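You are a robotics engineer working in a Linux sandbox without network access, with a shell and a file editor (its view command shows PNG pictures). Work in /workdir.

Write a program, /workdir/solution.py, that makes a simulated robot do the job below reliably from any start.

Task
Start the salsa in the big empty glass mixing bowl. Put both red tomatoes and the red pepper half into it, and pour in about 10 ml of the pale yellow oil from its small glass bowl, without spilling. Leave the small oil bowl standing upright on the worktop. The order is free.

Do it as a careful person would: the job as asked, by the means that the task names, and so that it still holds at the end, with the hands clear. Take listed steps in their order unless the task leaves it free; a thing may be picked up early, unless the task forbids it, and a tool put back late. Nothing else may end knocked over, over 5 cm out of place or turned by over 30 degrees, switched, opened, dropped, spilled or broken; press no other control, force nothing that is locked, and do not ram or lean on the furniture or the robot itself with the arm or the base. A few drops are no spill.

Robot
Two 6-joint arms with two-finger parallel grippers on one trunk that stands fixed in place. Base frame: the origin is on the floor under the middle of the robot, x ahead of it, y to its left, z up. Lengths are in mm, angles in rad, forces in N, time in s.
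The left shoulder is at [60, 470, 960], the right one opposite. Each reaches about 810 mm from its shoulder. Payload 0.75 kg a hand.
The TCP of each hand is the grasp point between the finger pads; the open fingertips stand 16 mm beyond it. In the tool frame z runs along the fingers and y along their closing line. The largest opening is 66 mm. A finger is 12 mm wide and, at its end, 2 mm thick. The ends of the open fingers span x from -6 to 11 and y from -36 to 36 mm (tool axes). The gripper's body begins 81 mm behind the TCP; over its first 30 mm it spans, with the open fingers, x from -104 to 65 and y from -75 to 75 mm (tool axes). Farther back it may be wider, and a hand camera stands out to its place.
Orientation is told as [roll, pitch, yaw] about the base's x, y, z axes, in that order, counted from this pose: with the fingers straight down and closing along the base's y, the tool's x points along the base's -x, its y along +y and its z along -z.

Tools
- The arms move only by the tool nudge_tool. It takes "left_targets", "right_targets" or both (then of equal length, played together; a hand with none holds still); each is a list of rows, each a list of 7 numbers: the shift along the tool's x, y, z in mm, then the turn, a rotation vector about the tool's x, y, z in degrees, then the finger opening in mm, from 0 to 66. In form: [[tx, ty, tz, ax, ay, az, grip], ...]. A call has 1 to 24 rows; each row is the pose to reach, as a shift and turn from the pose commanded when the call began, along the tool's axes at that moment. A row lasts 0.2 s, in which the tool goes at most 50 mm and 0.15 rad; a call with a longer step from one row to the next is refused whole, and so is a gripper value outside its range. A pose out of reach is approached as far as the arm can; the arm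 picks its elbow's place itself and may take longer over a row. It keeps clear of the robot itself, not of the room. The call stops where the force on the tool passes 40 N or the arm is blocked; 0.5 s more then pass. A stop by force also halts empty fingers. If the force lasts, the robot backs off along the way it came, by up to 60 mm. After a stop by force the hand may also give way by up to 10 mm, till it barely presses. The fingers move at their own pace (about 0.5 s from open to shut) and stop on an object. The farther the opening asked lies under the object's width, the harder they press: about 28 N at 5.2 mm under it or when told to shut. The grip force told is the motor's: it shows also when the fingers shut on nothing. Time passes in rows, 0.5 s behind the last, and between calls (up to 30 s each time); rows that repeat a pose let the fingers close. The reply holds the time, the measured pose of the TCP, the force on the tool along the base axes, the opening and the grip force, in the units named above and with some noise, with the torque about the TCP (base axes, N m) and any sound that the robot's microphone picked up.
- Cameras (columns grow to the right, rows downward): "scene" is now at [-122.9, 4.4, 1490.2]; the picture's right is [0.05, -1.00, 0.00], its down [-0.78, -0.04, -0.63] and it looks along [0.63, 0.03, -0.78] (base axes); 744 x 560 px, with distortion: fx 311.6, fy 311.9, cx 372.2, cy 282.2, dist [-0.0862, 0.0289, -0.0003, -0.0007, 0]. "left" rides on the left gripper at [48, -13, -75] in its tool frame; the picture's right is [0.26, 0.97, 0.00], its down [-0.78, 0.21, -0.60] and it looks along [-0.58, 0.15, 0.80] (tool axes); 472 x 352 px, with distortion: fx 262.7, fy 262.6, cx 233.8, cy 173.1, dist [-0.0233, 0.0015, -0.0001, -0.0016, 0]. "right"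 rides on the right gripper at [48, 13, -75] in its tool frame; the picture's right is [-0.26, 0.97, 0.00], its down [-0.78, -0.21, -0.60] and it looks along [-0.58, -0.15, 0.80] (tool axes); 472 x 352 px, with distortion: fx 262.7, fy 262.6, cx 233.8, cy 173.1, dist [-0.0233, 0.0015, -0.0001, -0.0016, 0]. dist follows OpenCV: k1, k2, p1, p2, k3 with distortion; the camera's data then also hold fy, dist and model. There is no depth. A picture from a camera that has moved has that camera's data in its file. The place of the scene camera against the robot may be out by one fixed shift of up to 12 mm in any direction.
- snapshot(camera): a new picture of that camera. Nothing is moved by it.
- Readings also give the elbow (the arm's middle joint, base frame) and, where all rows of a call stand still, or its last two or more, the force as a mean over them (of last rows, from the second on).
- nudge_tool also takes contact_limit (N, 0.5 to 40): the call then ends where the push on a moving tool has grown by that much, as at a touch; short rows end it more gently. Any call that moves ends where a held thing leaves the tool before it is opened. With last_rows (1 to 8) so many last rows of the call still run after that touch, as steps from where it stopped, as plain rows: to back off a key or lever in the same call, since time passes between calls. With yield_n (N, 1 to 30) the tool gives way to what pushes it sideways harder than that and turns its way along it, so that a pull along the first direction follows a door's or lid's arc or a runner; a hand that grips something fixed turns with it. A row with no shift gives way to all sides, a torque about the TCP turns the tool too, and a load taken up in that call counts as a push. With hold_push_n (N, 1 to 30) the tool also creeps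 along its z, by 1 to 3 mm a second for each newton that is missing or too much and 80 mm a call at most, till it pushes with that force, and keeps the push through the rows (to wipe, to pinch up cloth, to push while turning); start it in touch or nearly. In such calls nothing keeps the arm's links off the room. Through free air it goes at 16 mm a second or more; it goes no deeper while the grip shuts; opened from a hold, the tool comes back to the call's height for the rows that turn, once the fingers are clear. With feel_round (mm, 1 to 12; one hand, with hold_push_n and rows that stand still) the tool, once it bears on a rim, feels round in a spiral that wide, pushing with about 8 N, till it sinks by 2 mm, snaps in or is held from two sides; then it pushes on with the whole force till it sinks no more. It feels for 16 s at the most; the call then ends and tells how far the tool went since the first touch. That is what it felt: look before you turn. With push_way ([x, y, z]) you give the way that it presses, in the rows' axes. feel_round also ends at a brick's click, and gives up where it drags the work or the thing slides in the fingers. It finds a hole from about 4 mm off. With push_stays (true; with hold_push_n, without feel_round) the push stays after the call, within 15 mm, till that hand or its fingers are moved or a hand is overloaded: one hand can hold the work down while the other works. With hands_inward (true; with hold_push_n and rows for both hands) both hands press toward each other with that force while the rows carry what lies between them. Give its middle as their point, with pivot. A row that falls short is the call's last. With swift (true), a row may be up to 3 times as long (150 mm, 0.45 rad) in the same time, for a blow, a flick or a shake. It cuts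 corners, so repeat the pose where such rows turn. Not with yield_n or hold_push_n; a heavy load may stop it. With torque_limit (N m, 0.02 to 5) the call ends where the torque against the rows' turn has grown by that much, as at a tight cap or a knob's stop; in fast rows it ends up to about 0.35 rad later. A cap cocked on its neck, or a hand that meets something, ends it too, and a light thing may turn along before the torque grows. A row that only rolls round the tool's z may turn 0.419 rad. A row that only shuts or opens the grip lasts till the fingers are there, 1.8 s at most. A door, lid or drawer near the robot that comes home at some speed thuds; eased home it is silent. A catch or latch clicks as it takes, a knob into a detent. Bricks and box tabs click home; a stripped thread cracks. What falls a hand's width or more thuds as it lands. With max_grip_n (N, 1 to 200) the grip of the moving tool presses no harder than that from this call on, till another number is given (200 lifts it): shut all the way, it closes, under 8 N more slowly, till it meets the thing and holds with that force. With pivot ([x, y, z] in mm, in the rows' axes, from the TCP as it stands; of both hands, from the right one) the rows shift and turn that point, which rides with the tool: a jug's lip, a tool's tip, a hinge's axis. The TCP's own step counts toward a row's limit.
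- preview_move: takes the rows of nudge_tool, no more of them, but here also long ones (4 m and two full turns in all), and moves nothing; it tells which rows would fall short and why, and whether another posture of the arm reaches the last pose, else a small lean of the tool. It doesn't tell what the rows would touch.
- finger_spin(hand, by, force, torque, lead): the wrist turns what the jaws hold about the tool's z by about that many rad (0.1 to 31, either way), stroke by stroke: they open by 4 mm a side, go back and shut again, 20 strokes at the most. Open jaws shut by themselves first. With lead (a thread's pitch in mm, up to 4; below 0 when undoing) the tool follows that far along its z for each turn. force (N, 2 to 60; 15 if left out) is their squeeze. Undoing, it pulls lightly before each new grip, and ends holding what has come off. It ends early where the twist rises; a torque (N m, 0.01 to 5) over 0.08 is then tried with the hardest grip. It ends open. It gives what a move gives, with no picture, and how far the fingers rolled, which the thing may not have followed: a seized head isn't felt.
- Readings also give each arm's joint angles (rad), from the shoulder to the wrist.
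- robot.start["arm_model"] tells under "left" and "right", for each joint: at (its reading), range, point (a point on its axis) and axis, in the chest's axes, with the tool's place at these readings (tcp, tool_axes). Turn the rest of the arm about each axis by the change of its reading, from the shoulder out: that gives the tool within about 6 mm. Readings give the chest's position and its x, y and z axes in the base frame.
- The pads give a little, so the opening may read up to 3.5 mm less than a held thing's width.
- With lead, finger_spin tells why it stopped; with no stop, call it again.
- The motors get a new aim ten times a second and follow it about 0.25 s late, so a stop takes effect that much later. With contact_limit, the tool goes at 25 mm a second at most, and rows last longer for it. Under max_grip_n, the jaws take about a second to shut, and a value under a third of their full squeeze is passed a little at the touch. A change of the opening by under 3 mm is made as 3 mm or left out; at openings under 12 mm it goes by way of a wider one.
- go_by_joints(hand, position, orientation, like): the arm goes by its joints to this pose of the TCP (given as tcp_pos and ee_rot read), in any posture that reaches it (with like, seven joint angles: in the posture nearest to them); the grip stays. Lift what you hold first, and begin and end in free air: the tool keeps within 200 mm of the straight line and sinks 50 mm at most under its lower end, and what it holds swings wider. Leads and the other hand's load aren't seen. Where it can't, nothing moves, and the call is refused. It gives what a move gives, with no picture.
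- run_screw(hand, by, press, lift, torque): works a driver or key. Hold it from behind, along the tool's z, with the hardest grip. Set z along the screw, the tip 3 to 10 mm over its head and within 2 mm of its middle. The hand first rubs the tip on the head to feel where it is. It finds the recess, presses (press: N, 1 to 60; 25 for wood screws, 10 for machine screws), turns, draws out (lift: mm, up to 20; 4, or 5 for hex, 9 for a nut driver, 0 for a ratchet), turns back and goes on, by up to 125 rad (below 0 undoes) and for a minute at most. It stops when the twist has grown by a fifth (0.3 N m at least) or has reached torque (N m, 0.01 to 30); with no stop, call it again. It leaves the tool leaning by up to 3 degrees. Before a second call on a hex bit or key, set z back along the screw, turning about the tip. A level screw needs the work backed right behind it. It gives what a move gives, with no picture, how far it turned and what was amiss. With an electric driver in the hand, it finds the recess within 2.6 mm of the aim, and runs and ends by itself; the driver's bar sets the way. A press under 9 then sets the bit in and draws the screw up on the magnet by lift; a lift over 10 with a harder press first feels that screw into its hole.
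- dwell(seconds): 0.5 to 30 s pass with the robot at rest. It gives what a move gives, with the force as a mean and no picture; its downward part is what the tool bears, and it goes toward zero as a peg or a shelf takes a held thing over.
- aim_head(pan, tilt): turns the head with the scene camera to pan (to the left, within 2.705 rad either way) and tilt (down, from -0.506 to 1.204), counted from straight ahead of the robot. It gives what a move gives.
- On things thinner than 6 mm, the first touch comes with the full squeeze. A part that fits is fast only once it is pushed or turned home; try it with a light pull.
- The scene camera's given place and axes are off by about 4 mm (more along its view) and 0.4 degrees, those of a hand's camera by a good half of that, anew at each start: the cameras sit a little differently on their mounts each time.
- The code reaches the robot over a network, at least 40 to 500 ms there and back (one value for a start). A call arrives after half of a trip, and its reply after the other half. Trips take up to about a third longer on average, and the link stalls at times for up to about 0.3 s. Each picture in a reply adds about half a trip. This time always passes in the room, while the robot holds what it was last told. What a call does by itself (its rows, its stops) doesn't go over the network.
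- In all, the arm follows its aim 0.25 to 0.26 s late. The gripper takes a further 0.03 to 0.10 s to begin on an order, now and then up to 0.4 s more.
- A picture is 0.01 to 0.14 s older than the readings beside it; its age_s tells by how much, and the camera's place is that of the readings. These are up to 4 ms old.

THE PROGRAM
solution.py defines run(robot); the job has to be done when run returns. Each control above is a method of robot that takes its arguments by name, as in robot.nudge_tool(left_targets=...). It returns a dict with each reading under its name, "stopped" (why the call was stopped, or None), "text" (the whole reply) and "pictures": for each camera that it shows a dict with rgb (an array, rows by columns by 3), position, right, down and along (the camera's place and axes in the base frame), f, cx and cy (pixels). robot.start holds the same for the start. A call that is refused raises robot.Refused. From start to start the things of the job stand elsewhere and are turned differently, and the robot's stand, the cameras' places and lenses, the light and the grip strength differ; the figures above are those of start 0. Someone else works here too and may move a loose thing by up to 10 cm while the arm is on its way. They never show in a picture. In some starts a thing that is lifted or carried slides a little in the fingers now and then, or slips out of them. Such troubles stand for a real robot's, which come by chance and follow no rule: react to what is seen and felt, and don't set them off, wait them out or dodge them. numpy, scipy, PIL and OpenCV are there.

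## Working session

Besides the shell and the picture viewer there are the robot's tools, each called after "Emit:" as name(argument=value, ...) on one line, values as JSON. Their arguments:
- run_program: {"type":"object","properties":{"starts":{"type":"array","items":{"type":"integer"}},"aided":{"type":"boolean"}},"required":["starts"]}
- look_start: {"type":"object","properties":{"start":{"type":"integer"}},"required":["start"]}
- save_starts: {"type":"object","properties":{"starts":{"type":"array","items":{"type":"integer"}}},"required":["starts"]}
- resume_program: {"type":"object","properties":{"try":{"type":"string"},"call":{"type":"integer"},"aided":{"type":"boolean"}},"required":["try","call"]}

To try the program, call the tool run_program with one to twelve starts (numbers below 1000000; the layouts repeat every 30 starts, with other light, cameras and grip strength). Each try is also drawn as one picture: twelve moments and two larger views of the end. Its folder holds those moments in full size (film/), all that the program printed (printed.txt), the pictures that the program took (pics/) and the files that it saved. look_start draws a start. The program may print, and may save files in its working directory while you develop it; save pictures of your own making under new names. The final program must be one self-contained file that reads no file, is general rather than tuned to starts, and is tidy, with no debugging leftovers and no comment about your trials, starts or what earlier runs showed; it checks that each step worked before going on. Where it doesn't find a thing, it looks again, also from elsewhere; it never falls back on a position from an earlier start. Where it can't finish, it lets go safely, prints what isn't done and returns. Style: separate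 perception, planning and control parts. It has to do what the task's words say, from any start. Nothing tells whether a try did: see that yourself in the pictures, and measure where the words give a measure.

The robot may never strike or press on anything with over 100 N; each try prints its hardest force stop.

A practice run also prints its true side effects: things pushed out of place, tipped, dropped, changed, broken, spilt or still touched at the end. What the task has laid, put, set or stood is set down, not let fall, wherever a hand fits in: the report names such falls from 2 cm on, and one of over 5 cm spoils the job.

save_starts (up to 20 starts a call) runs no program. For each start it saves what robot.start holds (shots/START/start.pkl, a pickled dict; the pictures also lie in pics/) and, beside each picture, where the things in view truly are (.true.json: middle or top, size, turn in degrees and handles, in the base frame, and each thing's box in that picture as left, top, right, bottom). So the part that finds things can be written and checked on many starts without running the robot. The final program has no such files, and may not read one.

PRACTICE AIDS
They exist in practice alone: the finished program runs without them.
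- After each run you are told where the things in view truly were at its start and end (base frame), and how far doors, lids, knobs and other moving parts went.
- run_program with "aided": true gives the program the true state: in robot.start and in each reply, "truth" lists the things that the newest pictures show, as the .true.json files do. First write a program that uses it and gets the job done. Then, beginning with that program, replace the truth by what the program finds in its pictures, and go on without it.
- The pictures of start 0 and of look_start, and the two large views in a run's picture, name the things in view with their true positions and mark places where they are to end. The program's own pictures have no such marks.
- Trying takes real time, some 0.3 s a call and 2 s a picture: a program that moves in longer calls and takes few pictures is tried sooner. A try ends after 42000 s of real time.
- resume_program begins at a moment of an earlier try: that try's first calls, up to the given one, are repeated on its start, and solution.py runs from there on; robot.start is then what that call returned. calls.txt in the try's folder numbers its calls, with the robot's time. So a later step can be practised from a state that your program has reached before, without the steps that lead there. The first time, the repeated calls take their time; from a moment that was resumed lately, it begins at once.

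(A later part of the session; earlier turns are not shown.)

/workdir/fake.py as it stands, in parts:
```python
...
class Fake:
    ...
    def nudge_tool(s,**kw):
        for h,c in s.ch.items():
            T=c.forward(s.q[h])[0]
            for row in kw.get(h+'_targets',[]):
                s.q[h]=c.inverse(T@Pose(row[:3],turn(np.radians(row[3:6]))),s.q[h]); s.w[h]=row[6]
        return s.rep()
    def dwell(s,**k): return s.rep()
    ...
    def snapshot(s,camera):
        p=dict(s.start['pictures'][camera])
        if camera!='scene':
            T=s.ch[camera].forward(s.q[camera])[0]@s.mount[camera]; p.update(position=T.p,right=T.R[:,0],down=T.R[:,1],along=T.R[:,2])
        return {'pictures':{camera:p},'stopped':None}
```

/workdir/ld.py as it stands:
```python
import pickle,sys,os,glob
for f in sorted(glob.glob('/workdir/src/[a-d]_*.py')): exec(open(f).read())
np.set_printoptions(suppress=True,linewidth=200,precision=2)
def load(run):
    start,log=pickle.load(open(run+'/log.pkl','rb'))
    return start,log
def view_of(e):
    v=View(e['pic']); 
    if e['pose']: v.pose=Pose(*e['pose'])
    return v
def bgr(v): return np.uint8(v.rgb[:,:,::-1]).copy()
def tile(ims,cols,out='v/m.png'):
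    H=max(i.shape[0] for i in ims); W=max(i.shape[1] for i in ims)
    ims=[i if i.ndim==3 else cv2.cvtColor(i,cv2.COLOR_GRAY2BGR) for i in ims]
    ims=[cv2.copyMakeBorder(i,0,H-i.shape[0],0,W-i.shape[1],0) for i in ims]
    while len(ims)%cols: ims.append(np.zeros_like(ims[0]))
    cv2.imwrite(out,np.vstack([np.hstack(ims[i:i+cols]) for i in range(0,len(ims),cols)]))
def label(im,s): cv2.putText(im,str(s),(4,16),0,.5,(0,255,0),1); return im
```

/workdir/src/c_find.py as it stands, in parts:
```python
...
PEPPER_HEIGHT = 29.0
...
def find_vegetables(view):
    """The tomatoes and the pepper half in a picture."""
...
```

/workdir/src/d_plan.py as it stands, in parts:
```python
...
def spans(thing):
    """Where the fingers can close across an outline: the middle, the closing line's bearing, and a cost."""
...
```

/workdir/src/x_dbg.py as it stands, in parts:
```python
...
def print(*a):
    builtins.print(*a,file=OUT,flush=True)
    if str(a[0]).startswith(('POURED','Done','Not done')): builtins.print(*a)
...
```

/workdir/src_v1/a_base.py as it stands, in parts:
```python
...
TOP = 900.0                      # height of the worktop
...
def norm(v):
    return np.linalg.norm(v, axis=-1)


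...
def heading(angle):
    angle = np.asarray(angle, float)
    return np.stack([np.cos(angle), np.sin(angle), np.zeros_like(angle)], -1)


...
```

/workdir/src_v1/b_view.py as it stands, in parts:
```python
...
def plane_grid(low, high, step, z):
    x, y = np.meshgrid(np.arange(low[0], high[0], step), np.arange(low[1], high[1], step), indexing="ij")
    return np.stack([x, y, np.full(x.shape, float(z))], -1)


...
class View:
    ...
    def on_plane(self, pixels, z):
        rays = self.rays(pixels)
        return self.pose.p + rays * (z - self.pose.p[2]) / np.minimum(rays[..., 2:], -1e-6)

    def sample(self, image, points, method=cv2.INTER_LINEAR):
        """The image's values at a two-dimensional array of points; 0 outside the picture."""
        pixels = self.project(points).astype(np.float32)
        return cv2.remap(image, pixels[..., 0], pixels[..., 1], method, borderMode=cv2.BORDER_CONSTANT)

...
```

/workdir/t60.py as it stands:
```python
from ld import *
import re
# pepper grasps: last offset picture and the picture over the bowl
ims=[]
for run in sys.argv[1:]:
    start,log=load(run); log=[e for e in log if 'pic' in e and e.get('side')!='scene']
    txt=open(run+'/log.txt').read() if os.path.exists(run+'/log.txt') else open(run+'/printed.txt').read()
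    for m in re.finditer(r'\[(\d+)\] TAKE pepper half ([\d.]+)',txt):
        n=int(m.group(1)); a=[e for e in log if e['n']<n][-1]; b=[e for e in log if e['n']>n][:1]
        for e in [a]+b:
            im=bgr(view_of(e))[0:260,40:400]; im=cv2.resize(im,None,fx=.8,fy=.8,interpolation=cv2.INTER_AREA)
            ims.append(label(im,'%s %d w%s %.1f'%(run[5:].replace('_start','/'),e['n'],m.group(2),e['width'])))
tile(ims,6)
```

Emit:
run_program(starts=[75,76,80,81,67,60,62,64])

```text
start 75: the program ran to its end; ended at 260 s after 138 calls; force stops 0; side effects: none; picture: runs/071_start75/film.png
truly, at the start (base frame, mm): tomato middle [443.0, 127.0, 923.0]; glass mixing bowl middle [414.0, -88.0, 949.0], turned -159.0 degrees; tomato middle [543.0, 137.0, 921.0]; red pepper half middle [419.0, -389.0, 916.0], turned 93.0 degrees; oil bowl middle [532.0, -426.0, 919.0], turned -70.0 degrees; speckled worktop top [740.0, -100.0, 900.0], turned -90.0 degrees; teaspoon middle [460.0, 600.0, 907.0], turned -82.0 degrees; pastry brush middle [540.0, 620.0, 906.0], turned -75.0 degrees
truly, at the end (base frame, mm): tomato middle [417.0, -130.0, 929.0]; glass mixing bowl middle [414.0, -88.0, 949.0], turned -159.0 degrees; tomato middle [378.0, -100.0, 928.0]; red pepper half middle [442.0, -73.0, 921.0], turned 172.0 degrees; oil bowl middle [531.0, -425.0, 919.0], turned -76.0 degrees; speckled worktop top [740.0, -100.0, 900.0], turned -90.0 degrees; teaspoon middle [460.0, 600.0, 907.0], turned -82.0 degrees; pastry brush middle [540.0, 620.0, 906.0], turned -75.0 degrees
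POURED [28.6, 16.4] [28.6, 28.3] []
Done, with 12.2 ml of oil.

start 76: the program ran to its end; ended at 304 s after 158 calls; force stops 0; side effects: none; picture: runs/071_start76/film.png
truly, at the start (base frame, mm): tomato middle [507.0, 205.0, 923.0]; glass mixing bowl middle [435.0, -115.0, 949.0], turned 10.0 degrees; tomato middle [474.0, 48.0, 921.0]; red pepper half middle [506.0, -295.0, 916.0], turned -148.0 degrees; oil bowl middle [447.0, -420.0, 919.0], turned 20.0 degrees; speckled worktop top [740.0, -100.0, 900.0], turned -90.0 degrees; teaspoon middle [460.0, 600.0, 907.0], turned -82.0 degrees; pastry brush middle [540.0, 620.0, 906.0], turned -75.0 degrees
truly, at the end (base frame, mm): tomato middle [416.0, -143.0, 926.0]; glass mixing bowl middle [435.0, -115.0, 949.0], turned 10.0 degrees; tomato middle [403.0, -95.0, 928.0]; red pepper half middle [464.0, -105.0, 924.0], turned -16.0 degrees; oil bowl middle [449.0, -423.0, 919.0], turned 19.0 degrees; speckled worktop top [740.0, -100.0, 900.0], turned -90.0 degrees; teaspoon middle [460.0, 600.0, 907.0], turned -82.0 degrees; pastry brush middle [540.0, 620.0, 906.0], turned -75.0 degrees
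POURED [28.7, 18.2] [28.2, 27.8] []
Done, with 10.5 ml of oil.

start 80: the program ran to its end; ended at 295 s after 167 calls; force stops 0; side effects: none; picture: runs/071_start80/film.png
truly, at the start (base frame, mm): tomato middle [589.0, 298.0, 923.0]; glass mixing bowl middle [526.0, -58.0, 949.0], turned 60.0 degrees; tomato middle [515.0, 214.0, 921.0]; red pepper half middle [489.0, -313.0, 916.0], turned 81.0 degrees; oil bowl middle [600.0, -308.0, 919.0], turned -47.0 degrees; speckled worktop top [840.0, 0.0, 900.0], turned -90.0 degrees; teaspoon middle [560.0, 700.0, 907.0], turned -82.0 degrees
truly, at the end (base frame, mm): tomato middle [547.0, -48.0, 926.0]; glass mixing bowl middle [526.0, -58.0, 949.0], turned 60.0 degrees; tomato middle [499.0, -32.0, 928.0]; red pepper half middle [518.0, -93.0, 924.0], turned 48.0 degrees; oil bowl middle [600.0, -308.0, 919.0], turned -49.0 degrees; speckled worktop top [840.0, 0.0, 900.0], turned -90.0 degrees; teaspoon middle [560.0, 700.0, 907.0], turned -82.0 degrees
POURED [27.2, 15.7] [27.7, 28.0] []
Done, with 11.5 ml of oil.

start 81: the program ran to its end; ended at 212 s after 120 calls; force stops 0; side effects: none; picture: runs/071_start81/film.png
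truly, at the start (base frame, mm): tomato middle [391.0, 223.0, 923.0]; glass mixing bowl middle [402.0, -84.0, 949.0], turned -90.0 degrees; tomato middle [475.0, 291.0, 921.0]; red pepper half middle [299.0, -340.0, 916.0], turned 38.0 degrees; oil bowl middle [429.0, -375.0, 919.0], turned 94.0 degrees; speckled worktop top [690.0, -50.0, 900.0], turned -90.0 degrees; teaspoon middle [410.0, 650.0, 907.0], turned -82.0 degrees; pastry brush middle [490.0, 670.0, 906.0], turned -75.0 degrees; pepper bowl middle [637.0, -208.0, 937.0], turned -90.0 degrees; stock cube middle [629.0, -145.0, 923.0], turned -90.0 degrees
truly, at the end (base frame, mm): tomato middle [413.0, -123.0, 928.0]; glass mixing bowl middle [402.0, -84.0, 949.0], turned -90.0 degrees; tomato middle [435.0, -66.0, 929.0]; red pepper half middle [377.0, -70.0, 921.0], turned -81.0 degrees; oil bowl middle [429.0, -375.0, 919.0], turned 89.0 degrees; speckled worktop top [690.0, -50.0, 900.0], turned -90.0 degrees; teaspoon middle [410.0, 650.0, 907.0], turned -82.0 degrees; pastry brush middle [490.0, 670.0, 906.0], turned -75.0 degrees; kitchen scale middle [490.0, -770.0, 909.0], turned -86.0 degrees; kitchen scale tare button middle [408.0, -831.0, 919.0], slid to -0.0 (shut 0.0, open 2.0)
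truly, parts that move: right middle cupboard door turns from 0 (shut) to 108 (open) degrees: 0 at the start, 0 to 0 on the way, 0 at the end; kitchen scale tare button slides from 0 (shut) to 2 (open) mm: -0 at the start, -0 to -0 on the way, -0 at the end
POURED [28.2, 16.7] [28.1, 28.0] []
Done, with 11.5 ml of oil.

start 67: the program ran to its end; ended at 255 s after 131 calls; force stops 0; side effects: none; picture: runs/071_start67/film.png
truly, at the start (base frame, mm): tomato middle [452.0, 299.0, 923.0]; glass mixing bowl middle [392.0, 88.0, 949.0], turned -84.0 degrees; tomato middle [522.0, 306.0, 921.0]; red pepper half middle [426.0, -119.0, 916.0], turned 173.0 degrees; oil bowl middle [377.0, -296.0, 919.0], turned 84.0 degrees; speckled worktop top [690.0, 0.0, 900.0], turned -90.0 degrees; teaspoon middle [410.0, 700.0, 907.0], turned -82.0 degrees; pastry brush middle [490.0, 720.0, 906.0], turned -75.0 degrees; kitchen scale middle [490.0, -720.0, 909.0], turned -86.0 degrees; kitchen scale tare button middle [408.0, -781.0, 919.0], slid to -0.0 (shut 0.0, open 2.0)
truly, at the end (base frame, mm): tomato middle [388.0, 49.0, 928.0]; glass mixing bowl middle [392.0, 88.0, 949.0], turned -84.0 degrees; tomato middle [364.0, 97.0, 926.0]; red pepper half middle [423.0, 99.0, 921.0], turned 169.0 degrees; oil bowl middle [380.0, -300.0, 919.0], turned 76.0 degrees; speckled worktop top [690.0, 0.0, 900.0], turned -90.0 degrees; teaspoon middle [410.0, 700.0, 907.0], turned -82.0 degrees; kitchen scale middle [490.0, -720.0, 909.0], turned -86.0 degrees; kitchen scale tare button middle [408.0, -781.0, 919.0], slid to -0.0 (shut 0.0, open 2.0); pastry brush middle [490.0, 720.0, 906.0], turned -75.0 degrees
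truly, parts that move: kitchen scale tare button slides from 0 (shut) to 2 (open) mm: -0 at the start, -0 to -0 on the way, -0 at the end
POURED [29.0, 17.1] [28.9, 28.3] []
Done, with 11.9 ml of oil.

start 60: the program ran to its end; ended at 222 s after 114 calls; force stops 0; side effects: none; picture: runs/071_start60/film.png
truly, at the start (base frame, mm): tomato middle [459.0, 216.0, 923.0]; glass mixing bowl middle [402.0, 9.0, 949.0], turned -164.0 degrees; tomato middle [545.0, 285.0, 921.0]; red pepper half middle [361.0, -213.0, 916.0], turned -127.0 degrees; oil bowl middle [492.0, -301.0, 919.0], turned -16.0 degrees; speckled worktop top [740.0, 0.0, 900.0], turned -90.0 degrees; teaspoon middle [460.0, 700.0, 907.0], turned -82.0 degrees; kitchen scale tare button middle [458.0, -781.0, 919.0], slid to -0.0 (shut 0.0, open 2.0); pastry brush middle [540.0, 720.0, 906.0], turned -75.0 degrees; kitchen scale middle [540.0, -720.0, 909.0], turned -86.0 degrees
truly, at the end (base frame, mm): tomato middle [380.0, -22.0, 928.0]; glass mixing bowl middle [402.0, 9.0, 949.0], turned -164.0 degrees; tomato middle [398.0, 37.0, 926.0]; red pepper half middle [434.0, 3.0, 923.0], turned -167.0 degrees; oil bowl middle [493.0, -304.0, 919.0], turned -19.0 degrees; speckled worktop top [740.0, 0.0, 900.0], turned -90.0 degrees; teaspoon middle [460.0, 700.0, 907.0], turned -82.0 degrees; kitchen scale tare button middle [458.0, -781.0, 919.0], slid to -0.0 (shut 0.0, open 2.0); kitchen scale middle [540.0, -720.0, 909.0], turned -86.0 degrees; pastry brush middle [540.0, 720.0, 906.0], turned -75.0 degrees
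truly, parts that move: kitchen scale tare button slides from 0 (shut) to 2 (open) mm: -0 at the start, -0 to -0 on the way, -0 at the end; right middle cupboard door turns from 0 (shut) to 108 (open) degrees: 0 at the start, 0 to 0 on the way, 0 at the end
POURED [28.4, 16.7] [28.5, 27.9] []
Done, with 11.6 ml of oil.

start 62: the program ran to its end; ended at 303 s after 137 calls; force stops 0; side effects: red pepper on the floor; picture: runs/071_start62/film.png
truly, at the start (base frame, mm): tomato middle [324.0, 172.0, 923.0]; glass mixing bowl middle [372.0, -21.0, 949.0], turned -5.0 degrees; tomato middle [476.0, 234.0, 921.0]; red pepper half middle [299.0, -269.0, 916.0], turned 173.0 degrees; oil bowl middle [421.0, -372.0, 919.0], turned -110.0 degrees; speckled worktop top [690.0, -50.0, 900.0], turned -90.0 degrees; teaspoon middle [410.0, 650.0, 907.0], turned -82.0 degrees; pastry brush middle [490.0, 670.0, 906.0], turned -75.0 degrees; pepper bowl middle [637.0, -208.0, 937.0], turned -90.0 degrees; stock cube middle [629.0, -144.0, 923.0], turned -90.0 degrees
truly, at the end (base frame, mm): tomato middle [349.0, -52.0, 928.0]; glass mixing bowl middle [372.0, -21.0, 949.0], turned -5.0 degrees; tomato middle [375.0, 1.0, 926.0]; oil bowl middle [421.0, -371.0, 919.0], turned -111.0 degrees; speckled worktop top [690.0, -50.0, 900.0], turned -90.0 degrees; teaspoon middle [410.0, 650.0, 907.0], turned -82.0 degrees; pastry brush middle [490.0, 670.0, 906.0], turned -75.0 degrees; kitchen scale middle [490.0, -770.0, 909.0], turned -86.0 degrees; kitchen scale tare button middle [408.0, -831.0, 919.0], slid to -0.0 (shut 0.0, open 2.0)
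truly, parts that move: kitchen scale tare button slides from 0 (shut) to 2 (open) mm: -0 at the start, -0 to -0 on the way, -0 at the end; left middle cupboard door turns from 0 (shut) to 108 (open) degrees: 0 at the start, 0 to 0 on the way, 0 at the end; right middle cupboard door turns from 0 (shut) to 108 (open) degrees: 0 at the start, 0 to 0 on the way, 0 at the end
POURED [28.4, 16.1] [28.7, 26.0] ['the pepper half slipped out of the right hand']
Not done: only 2 of the three vegetables were seen to go in.

start 64: the program ran to its end; ended at 321 s after 178 calls; force stops 0; side effects: none; picture: runs/071_start64/film.png
truly, at the start (base frame, mm): tomato middle [392.0, 236.0, 923.0]; glass mixing bowl middle [480.0, 0.0, 949.0], turned -90.0 degrees; tomato middle [542.0, 262.0, 921.0]; red pepper half middle [420.0, -161.0, 916.0], turned -75.0 degrees; oil bowl middle [476.0, -303.0, 919.0], turned 56.0 degrees; speckled worktop top [740.0, 0.0, 900.0], turned -90.0 degrees; kitchen scale tare button middle [458.0, -781.0, 919.0], slid to -0.0 (shut 0.0, open 2.0); kitchen scale middle [540.0, -720.0, 909.0], turned -86.0 degrees
truly, at the end (base frame, mm): tomato middle [476.0, -43.0, 929.0]; glass mixing bowl middle [480.0, 0.0, 949.0], turned -90.0 degrees; tomato middle [510.0, -6.0, 926.0]; red pepper half middle [496.0, 48.0, 929.0], turned -172.0 degrees; oil bowl middle [454.0, -277.0, 919.0], turned 54.0 degrees; speckled worktop top [740.0, 0.0, 900.0], turned -90.0 degrees; teaspoon middle [460.0, 700.0, 907.0], turned -82.0 degrees; kitchen scale tare button middle [458.0, -781.0, 919.0], slid to -0.0 (shut 0.0, open 2.0); kitchen scale middle [540.0, -720.0, 909.0], turned -86.0 degrees; pastry brush middle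 [540.0, 720.0, 906.0], turned -75.0 degrees
truly, parts that move: kitchen scale tare button slides from 0 (shut) to 2 (open) mm: -0 at the start, -0 to -0 on the way, -0 at the end; left middle cupboard door turns from 0 (shut) to 108 (open) degrees: 0 at the start, 0 to 0 on the way, 0 at the end; right middle cupboard door turns from 0 (shut) to 108 (open) degrees: 0 at the start, 0 to 0 on the way, 0 at the end
POURED [27.9, 27.9, 27.6, 16.7] [28.3] ['the oil bowl is no longer where it was', 'the oil bowl slipped out of the right hand', 'the pepper half slipped out of the right hand']
Done, with 11.2 ml of oil.
```

```bash
cd /workdir; for s in 62 64; do echo == $s; grep -n -B9 -A5 "Trying" runs/071_start$s/log.txt | cut -c1-180; done; python3 - <<'E'
import pickle
for s in (62,64):
    C=pickle.load(open('runs/071_start%d/calls.pkl'%s,'rb'))
    for i,(n,name,kw,rep) in enumerate(C):
        if rep['stopped']:
            for n,name,kw,rep in C[i-2:i+2]: print(s,n,len(kw.get('right_targets',[])),{k[6:] if k.startswith('right') else k:v for k,v in rep.items() if k in('t','right_tcp_pos','right_ee_rot','right_width','right_finger_force','stopped')})
E
python3 t60.py runs/071_start*
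```

```text
== 62
110-[100] look r True upd [-0.3 -0.1  0.2] [0.  0.1 0.1] scale 1.0025+-0.0025
111-   vegetable_shift [-1.  0.  0.]
112-[101 226s] go take_vegetable r [ 292. -266.  926.] lean 0.00 sp 262 calls 1 err [ 0.7  0.5 -0.9] [ 0.  -0.1  0.1] w 65.8 F 6
113-[102] look r True upd [ 0.1 -0.  -0.1] [ 0. -0. -0.] scale 1.0025+-0.0025
114-   vegetable_shift [0. 0. 0.]
115-[103] TAKE pepper half 53.8 3.8
116-  [104] TEXT heard: thud, thud, thud, thud
117-  [104] TEXT stopped in row 12 (right hand): the held thing left the tool; the commanded pose is now the measured one
118-[105] LETGO 35.4 -> 65.8
119:Trying again: the pepper half slipped out of the right hand.
120-[106 236s] go park r [ 292. -266. 1043.] lean 0.00 sp 193 calls 1 err [ 0.7 -0.7 -0.8] [-0.2 -0.1  0.3] w 65.8 F 10
121-[107 239s] go park r [ 300. -470. 1160.] lean 0.00 sp 144 calls 1 err [-1.3  0.3 -1.1] [ 0.5  0.4 -0.1] w 65.8 F 7
122-   survey True bowl [370. -12.] oil [ 416. -360.] []
123-   survey True bowl [370. -12.] oil [ 416. -360.] []
124-   survey True bowl [370. -12.] oil [ 416. -360.] []
== 64
12-   measure_oil [ 470.23 -283.82] 27.56 ml share 0.89
13-   pouring_tilt 46.65169613106497
14-[13 18s] go pinch_oil_bowl r [ 441. -240. 1037.] lean 0.30 sp 80 calls 1 err [-0.1 -1.  -2.5] [-0.7  0.3  0.3] w 22.4 F 24
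15-[16 22s] go pinch_oil_bowl r [ 441. -240.  976.] lean 0.30 sp 109 calls 3 err [-0.1  0.   0.2] [-0.1  0.2  0.1] w 22.4 F 16
16-[17] look r True upd [0.1 0.3 1.2] [ 0.  -0.1  0.3] scale 0.9911+-0.0042
17-   measure_oil [ 469.68 -283.79] 28.26 ml share 0.62
18-[21 29s] go pinch_oil_bowl r [ 448. -250.  938.] lean 0.30 sp 125 calls 4 err [ 0.1 -0.2 -1.2] [-0.2  0.1  0.1] w 22.4 F 10
19-[22] look r True upd [ 0.2 -0.8  0.1] [-0.1  0.   0.1] scale 0.9906+-0.0041
20-   measure_oil None
21:Trying again: the oil bowl is no longer where it was.
22-[23 32s] go park r [ 441. -241. 1035.] lean 0.31 sp 83 calls 1 err [-1.2  1.3  1.1] [ 0.5 -0.3  0.4] w 22.4 F 10
23-[24 35s] go park r [ 300. -470. 1160.] lean 0.00 sp 124 calls 1 err [-2.7  0.8  3.1] [ 0.2 -0.8 -0.1] w 66.0 F 13
24-   survey True bowl [474.  18.] oil [ 470. -284.] [('tom', 390, 253), ('pep', 415, -141), ('tom', 541, 280)]
25-[26 39s] go look_at r [ 467. -294. 1037.] lean 0.15 sp 58 calls 1 err [ 0.9  0.2 -1.8] [-0.4  0.1 -0.1] w 66.0 F 22
26-[27] look r True upd [-0.7 -1.  -0.6] [ 0.1 -0.   0. ] scale 0.9894+-0.0038
--
36-[34] look r True upd [ 0.2 -0.2 -0. ] [-0.  -0.1  0.1] scale 0.9893+-0.0037
37-   measure_oil [ 469.89 -283.78] 28.41 ml share 0.65
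38-[39 55s] go pinch_oil_bowl r [ 449. -250.  938.] lean 0.30 sp 122 calls 5 err [-0.  -0.   1.2] [-0.1  0.  -0. ] w 22.4 F 16
39-[40] look r True upd [ 0.4 -0.6 -0.1] [-0.1 -0.   0.1] scale 0.9892+-0.0037
40-   measure_oil [ 470.02 -283.81] 28.46 ml share 0.48
41-[41] TAKE oil bowl 3.2 32.7
42-[42 59s] go pinch_oil_bowl r [ 449. -250.  950.] lean 0.30 sp 119 calls 1 err [-0.8  0.7 -2.7] [-0.3  0.4  0.2] w 3.2 F 8
43-  [43] TEXT stopped in row 9 (right hand): the held thing left the tool; the commanded pose is now the measured one
44-[44] LETGO 0.0 -> 17.0
45:Trying again: the oil bowl slipped out of the right hand.
46-[45 64s] go park r [ 449. -250. 1056.] lean 0.30 sp 71 calls 1 err [-1.   0.3  1. ] [ 0.4 -0.5  0.2] w 17.0 F 21
47-[46 67s] go park r [ 300. -470. 1160.] lean 0.00 sp 124 calls 1 err [-6.2 -1.1  5. ] [ 0.7 -1.6 -0. ] w 65.7 F 14
48-   survey True bowl [474.  18.] oil [ 446. -258.] [('tom', 392, 254), ('pep', 415, -141)]
49-[48 71s] go look_at r [ 448. -265. 1037.] lean 0.15 sp 54 calls 1 err [ 0.3  2.4 -1.4] [-0.4 -0.2  0.3] w 65.7 F 23
50-[49] look r True upd [-0.1 -0.8 -0.1] [ 0.1 -0.1  0.1] scale 0.9889+-0.0035
--
154-[143] look r True upd [ 0.1  0.3 -0.2] [-0.2 -0.2 -0.1] scale 0.9906+-0.0027
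155-   vegetable_shift [ 2. -2.  0.]
156-[146 258s] go take_vegetable r [ 420. -146.  926.] lean 0.15 sp 93 calls 3 err [ 0.8 -0.8 -0.5] [-0.1  0.   0.2] w 66.0 F 21
157-[147] look r True upd [ 0.7 -1.1 -0.6] [-0.  -0.1 -0. ] scale 0.9908+-0.0027
158-   vegetable_shift [ 1. -1.  0.]
159-[148] TAKE pepper half 55.6 8.2
160-  [149] TEXT heard: thud
161-  [149] TEXT stopped in row 12 (right hand): the held thing left the tool; the commanded pose is now the measured one
162-[150] LETGO 40.0 -> 66.0
163:Trying again: the pepper half slipped out of the right hand.
164-[151 266s] go park r [ 418. -148. 1043.] lean 0.15 sp 46 calls 1 err [-0.4  1.3 -3.7] [-0.3  0.5 -0.2] w 66.0 F 10
165-[152 271s] go park r [ 300. -470. 1160.] lean 0.00 sp 124 calls 1 err [-3.7 -2.2  3.3] [ 0.9 -0.6 -0. ] w 66.0 F 15
166-   survey True bowl [474.  18.] oil [ 444. -256.] [('pep', 368, -214)]
167-   survey True bowl [474.  18.] oil [ 442. -258.] [('pep', 368, -214)]
168-   bowl_contents (3240.0, [array([27.87, -9.8 ]), array([  4.31, -39.05])])
62 101 10 {'stopped': None, 't': 226.4, 'tcp_pos': [293.3, -272.2, 924.9], 'ee_rot': [-0.023, -0.024, 0.257], 'width': 65.8, 'finger_force': 0.1}
62 103 3 {'stopped': None, 't': 228.9, 'tcp_pos': [292.9, -273.1, 923.8], 'ee_rot': [-0.023, -0.021, 0.257], 'width': 53.8, 'finger_force': 3.8}
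62 104 12 {'stopped': 'stopped in row 12 (right hand): the held thing left the tool; the commanded pose is now the measured one', 't': 233.0, 'tcp_pos': [291.0, -273.9, 1042.6], 'ee_rot': [-0.028, -0.023, 0.243], 'width': 35.4, 'finger_force': 0.1}
62 105 3 {'stopped': None, 't': 234.8, 'tcp_pos': [291.0, -274.0, 1042.5], 'ee_rot': [-0.028, -0.023, 0.243], 'width': 65.8, 'finger_force': 0.0}
64 41 3 {'stopped': None, 't': 56.7, 'tcp_pos': [460.7, -272.3, 944.7], 'ee_rot': [-0.387, 0.07, 0.681], 'width': 3.2, 'finger_force': 32.7}
64 42 7 {'stopped': None, 't': 58.8, 'tcp_pos': [459.5, -271.6, 952.8], 'ee_rot': [-0.384, 0.077, 0.684], 'width': 3.2, 'finger_force': 32.5}
64 43 13 {'stopped': 'stopped in row 9 (right hand): the held thing left the tool; the commanded pose is now the measured one', 't': 61.5, 'tcp_pos': [456.9, -269.4, 1059.1], 'ee_rot': [-0.382, 0.056, 0.658], 'width': 0.0, 'finger_force': 26.0}
64 44 3 {'stopped': None, 't': 62.9, 'tcp_pos': [456.9, -269.4, 1058.9], 'ee_rot': [-0.382, 0.058, 0.658], 'width': 17.0, 'finger_force': 0.1}
64 146 2 {'stopped': None, 't': 258.1, 'tcp_pos': [428.8, -170.8, 922.2], 'ee_rot': [0.051, -0.061, 2.152], 'width': 66.0, 'finger_force': 0.1}
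64 148 3 {'stopped': None, 't': 259.8, 'tcp_pos': [428.5, -170.4, 920.9], 'ee_rot': [0.054, -0.063, 2.15], 'width': 55.6, 'finger_force': 8.2}
64 149 12 {'stopped': 'stopped in row 12 (right hand): the held thing left the tool; the commanded pose is now the measured one', 't': 263.2, 'tcp_pos': [426.8, -168.9, 1036.8], 'ee_rot': [0.059, -0.056, 2.122], 'width': 40.0, 'finger_force': 0.1}
64 150 3 {'stopped': None, 't': 265.0, 'tcp_pos': [426.8, -168.9, 1036.8], 'ee_rot': [0.059, -0.056, 2.122], 'width': 66.0, 'finger_force': 0.1}
```

View /workdir/v/m.png

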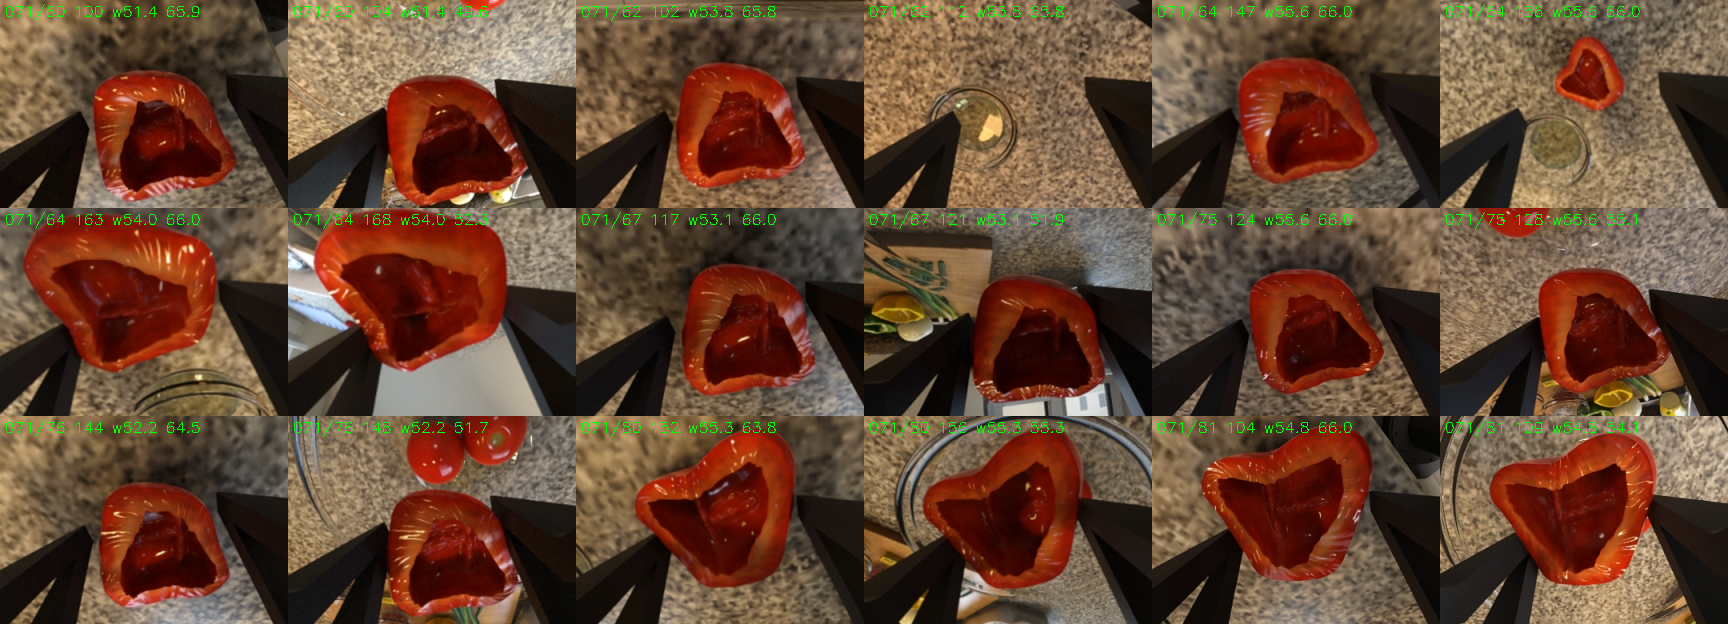

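```bash
cd /workdir; cat > t62.py <<'E'
from ld import *
import re
ims=[]
for run in sys.argv[1:]:
    start,log=load(run)
    for e in log:
        if 'pic' in e and e.get('side')!='scene' and e['tag'].endswith('take_vegetable/look_at'):
            v=view_of(e); mid=v.on_plane(np.array([234.,80]),TOP+22)
            ps=[t for t in find_vegetables(v) if t.kind!='tomato' and norm(t.centre-mid)<40]
            if not ps: continue
            t=ps[0]; S=4
            pts=plane_grid(t.centre-45,t.centre+45,1/S,TOP+PEPPER_HEIGHT)
            im=np.uint8(v.sample(v.rgb,pts,cv2.INTER_CUBIC).clip(0,255)[:,:,::-1]).copy()
            P=lambda p:(int((p[1]-t.centre[1]+45)*S),int((p[0]-t.centre[0]+45)*S))
            cv2.polylines(im,[np.array([P(p) for p in t.outline])],True,(255,255,0),1)
            sp=sorted(spans(t),key=lambda s:s[2])
            shown=[]
            for m,a,c in sp:
                if all(abs(np.sin(a-b))>0.4 for b in shown):
                    shown.append(a); d=(t.outline-m)@heading(a); o=(t.outline-m)@heading(a+np.pi/2); w=np.ptp(d[abs(o)<6])
                    cv2.line(im,P(m-33*heading(a)),P(m+33*heading(a)),(0,255,0),1); cv2.putText(im,'%.1f w%.0f'%(c,w),P(m+20*heading(a)),0,.5,(255,255,255),1)
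            ims.append(label(im,'%s %d'%(run[-2:],e['n'])))
tile(ims,5)
E
python3 t62.py runs/071_start* runs/068_start6[13]
```

```text
(no output)
```

View /workdir/v/m.png

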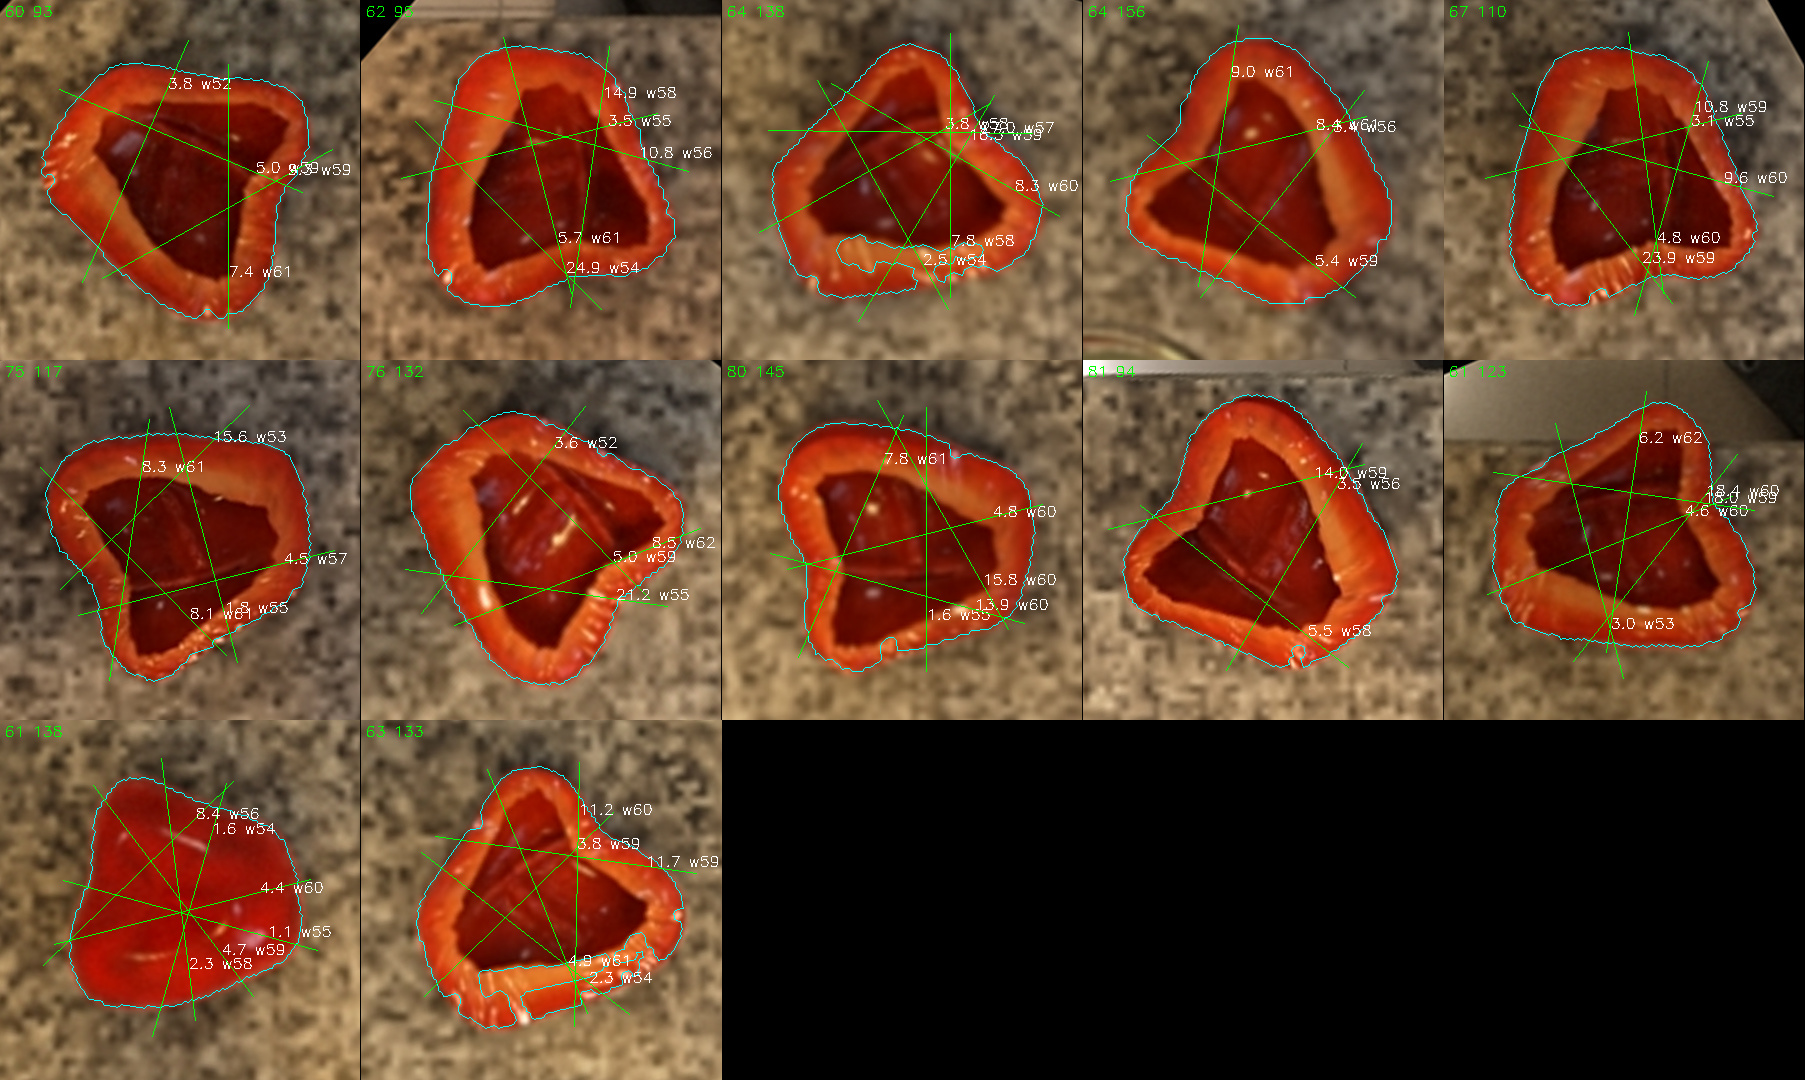

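```bash
cd /workdir; cat > mk6.py <<'E'
import pickle,sys
run,a,b=sys.argv[1],int(sys.argv[2]),int(sys.argv[3])
C=pickle.load(open('runs/%s/calls.pkl'%run,'rb'))
sel=[(n,kw) for n,name,kw,rep in C if a<=n<=b]
open('solution.py','w').write('CALLS=%r\ndef run(robot):\n    for n,kw in CALLS:\n        r=robot.nudge_tool(**kw); print(n,r["t"],r["right_tcp_pos"],r["right_width"],r["right_finger_force"],r["stopped"],"thud" in r["text"])\n    robot.snapshot(camera="right")\n    for k in range(3):\n        r=robot.dwell(seconds=3); print(r["t"],r["right_width"])\n    robot.snapshot(camera="right")\n'%sel)
E
python3 mk6.py 071_start62 103 104
```

```text
(no output)
```

Emit:
resume_program(try="071_start62", call=102)

```text
start 62: the program ran to its end; ended at 246 s after 7 calls; force stops 0; side effects: red pepper on the floor; picture: runs/072_start62/film.png
truly, at the start (base frame, mm): tomato middle [324.0, 172.0, 923.0]; glass mixing bowl middle [372.0, -21.0, 949.0], turned -5.0 degrees; tomato middle [476.0, 234.0, 921.0]; red pepper half middle [299.0, -269.0, 916.0], turned 173.0 degrees; oil bowl middle [421.0, -372.0, 919.0], turned -110.0 degrees; speckled worktop top [690.0, -50.0, 900.0], turned -90.0 degrees; teaspoon middle [410.0, 650.0, 907.0], turned -82.0 degrees; pastry brush middle [490.0, 670.0, 906.0], turned -75.0 degrees; pepper bowl middle [637.0, -208.0, 937.0], turned -90.0 degrees; stock cube middle [629.0, -144.0, 923.0], turned -90.0 degrees
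truly, at the end (base frame, mm): tomato middle [349.0, -52.0, 928.0]; glass mixing bowl middle [372.0, -21.0, 949.0], turned -5.0 degrees; tomato middle [375.0, 1.0, 926.0]; red pepper half middle [231.0, -798.0, 16.0], turned -147.0 degrees; oil bowl middle [421.0, -371.0, 919.0], turned -111.0 degrees; speckled worktop top [690.0, -50.0, 900.0], turned -90.0 degrees; teaspoon middle [410.0, 650.0, 907.0], turned -82.0 degrees; pepper bowl middle [637.0, -208.0, 937.0], turned -90.0 degrees; stock cube middle [629.0, -144.0, 923.0], turned -90.0 degrees; pastry brush middle [490.0, 670.0, 906.0], turned -75.0 degrees; paprika bowl middle [696.0, -143.0, 937.0], turned -90.0 degrees
truly, parts that move: left middle cupboard door turns from 0 (shut) to 108 (open) degrees: 0 at the start, 0 to 0 on the way, 0 at the end; right middle cupboard door turns from 0 (shut) to 108 (open) degrees: 0 at the start, 0 to 0 on the way, 0 at the end
103 228.6 [292.7, -272.8, 924.1] 53.8 3.9 None False
104 232.8 [291.1, -273.5, 1042.8] 37.7 0.1 stopped in row 12 (right hand): the held thing left the tool; the commanded pose is now the measured one True
237.4 0.0
241.3 0.0
245.3 0.0
```

```bash
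cd /workdir; python3 - <<'E'
import pickle
C=pickle.load(open('runs/071_start62/calls.pkl','rb'))
sel=[kw for n,name,kw,rep in C if 103<=n<=104]
print([[round(x,1) for x in r] for r in sel[1]['right_targets']])
open('solution.py','w').write('''TAKE=%r
def run(robot):
    r=robot.nudge_tool(**TAKE); robot.snapshot(camera="right")
    for k in range(7):
        r=robot.nudge_tool(right_targets=[[0,0,-9,0,0,0,0],[0,0,-18,0,0,0,0]]); print(k,r["t"],r["right_tcp_pos"],r["right_width"],r["right_finger_force"],r["stopped"],"thud" in r["text"])
        robot.snapshot(camera="right")
        if r["stopped"]: break
'''%sel[0])
E
```

```text
[[-2.6, 2.0, -13.4, -0.8, -1.5, 0.3, 0.0], [-2.7, 1.4, -22.2, -0.7, -1.6, 0.4, 0.0], [-2.7, 0.8, -35.5, -0.7, -1.6, 0.5, 0.0], [-2.6, 0.1, -48.7, -0.6, -1.6, 0.5, 0.0], [-2.5, -0.5, -61.9, -0.6, -1.6, 0.6, 0.0], [-2.4, -1.1, -75.1, -0.6, -1.6, 0.7, 0.0], [-2.3, -1.7, -88.3, -0.6, -1.7, 0.8, 0.0], [-2.1, -2.3, -101.5, -0.5, -1.7, 0.9, 0.0], [-2.0, -2.9, -114.7, -0.5, -1.7, 1.0, 0.0], [-1.9, -3.3, -123.5, -0.5, -1.7, 1.1, 0.0], [-1.8, -3.5, -127.9, -0.5, -1.7, 1.1, 0.0], [-1.8, -3.5, -127.9, -0.5, -1.7, 1.1, 0.0]]
```

Emit:
resume_program(try="071_start62", call=102)

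```text
start 62: the program ran to its end; ended at 240 s after 12 calls; force stops 0; side effects: none; picture: runs/073_start62/film.png
truly, at the start (base frame, mm): tomato middle [324.0, 172.0, 923.0]; glass mixing bowl middle [372.0, -21.0, 949.0], turned -5.0 degrees; tomato middle [476.0, 234.0, 921.0]; red pepper half middle [299.0, -269.0, 916.0], turned 173.0 degrees; oil bowl middle [421.0, -372.0, 919.0], turned -110.0 degrees; speckled worktop top [690.0, -50.0, 900.0], turned -90.0 degrees; teaspoon middle [410.0, 650.0, 907.0], turned -82.0 degrees; pastry brush middle [490.0, 670.0, 906.0], turned -75.0 degrees; pepper bowl middle [637.0, -208.0, 937.0], turned -90.0 degrees; stock cube middle [629.0, -144.0, 923.0], turned -90.0 degrees
truly, at the end (base frame, mm): tomato middle [349.0, -52.0, 928.0]; glass mixing bowl middle [372.0, -21.0, 949.0], turned -5.0 degrees; tomato middle [375.0, 1.0, 926.0]; red pepper half middle [310.0, -250.0, 916.0], turned -137.0 degrees; oil bowl middle [421.0, -371.0, 919.0], turned -111.0 degrees; speckled worktop top [690.0, -50.0, 900.0], turned -90.0 degrees; teaspoon middle [410.0, 650.0, 907.0], turned -82.0 degrees; pepper bowl middle [637.0, -208.0, 937.0], turned -90.0 degrees; stock cube middle [629.0, -144.0, 923.0], turned -90.0 degrees; pastry brush middle [490.0, 670.0, 906.0], turned -75.0 degrees; paprika bowl middle [696.0, -143.0, 937.0], turned -90.0 degrees
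truly, parts that move: right middle cupboard door turns from 0 (shut) to 108 (open) degrees: 0 at the start, 0 to 0 on the way, 0 at the end
0 230.7 [289.2, -275.9, 930.8] 53.6 3.2 None False
1 232.8 [289.3, -275.9, 948.3] 53.6 2.9 None False
2 234.8 [290.0, -275.2, 967.0] 53.6 2.9 None False
3 236.8 [288.8, -274.2, 985.2] 52.8 0.0 None False
4 239.3 [288.9, -273.4, 990.0] 16.9 0.1 stopped in row 1 (right hand): the held thing left the tool; the commanded pose is now the measured one False
```

```bash
cd /workdir; ls runs/073_start62/pics/*.png; python3 - <<'E'
from ld import *
tile([label(cv2.imread(f),f[-16:]) for f in sorted(glob.glob('runs/073_start62/pics/*right.png'))][-6:],3)
E
```

```text
runs/073_start62/pics/131_right.png
runs/073_start62/pics/133_right.png
runs/073_start62/pics/135_right.png
runs/073_start62/pics/137_right.png
runs/073_start62/pics/139_right.png
runs/073_start62/pics/141_right.png
runs/073_start62/pics/144_right.png
```

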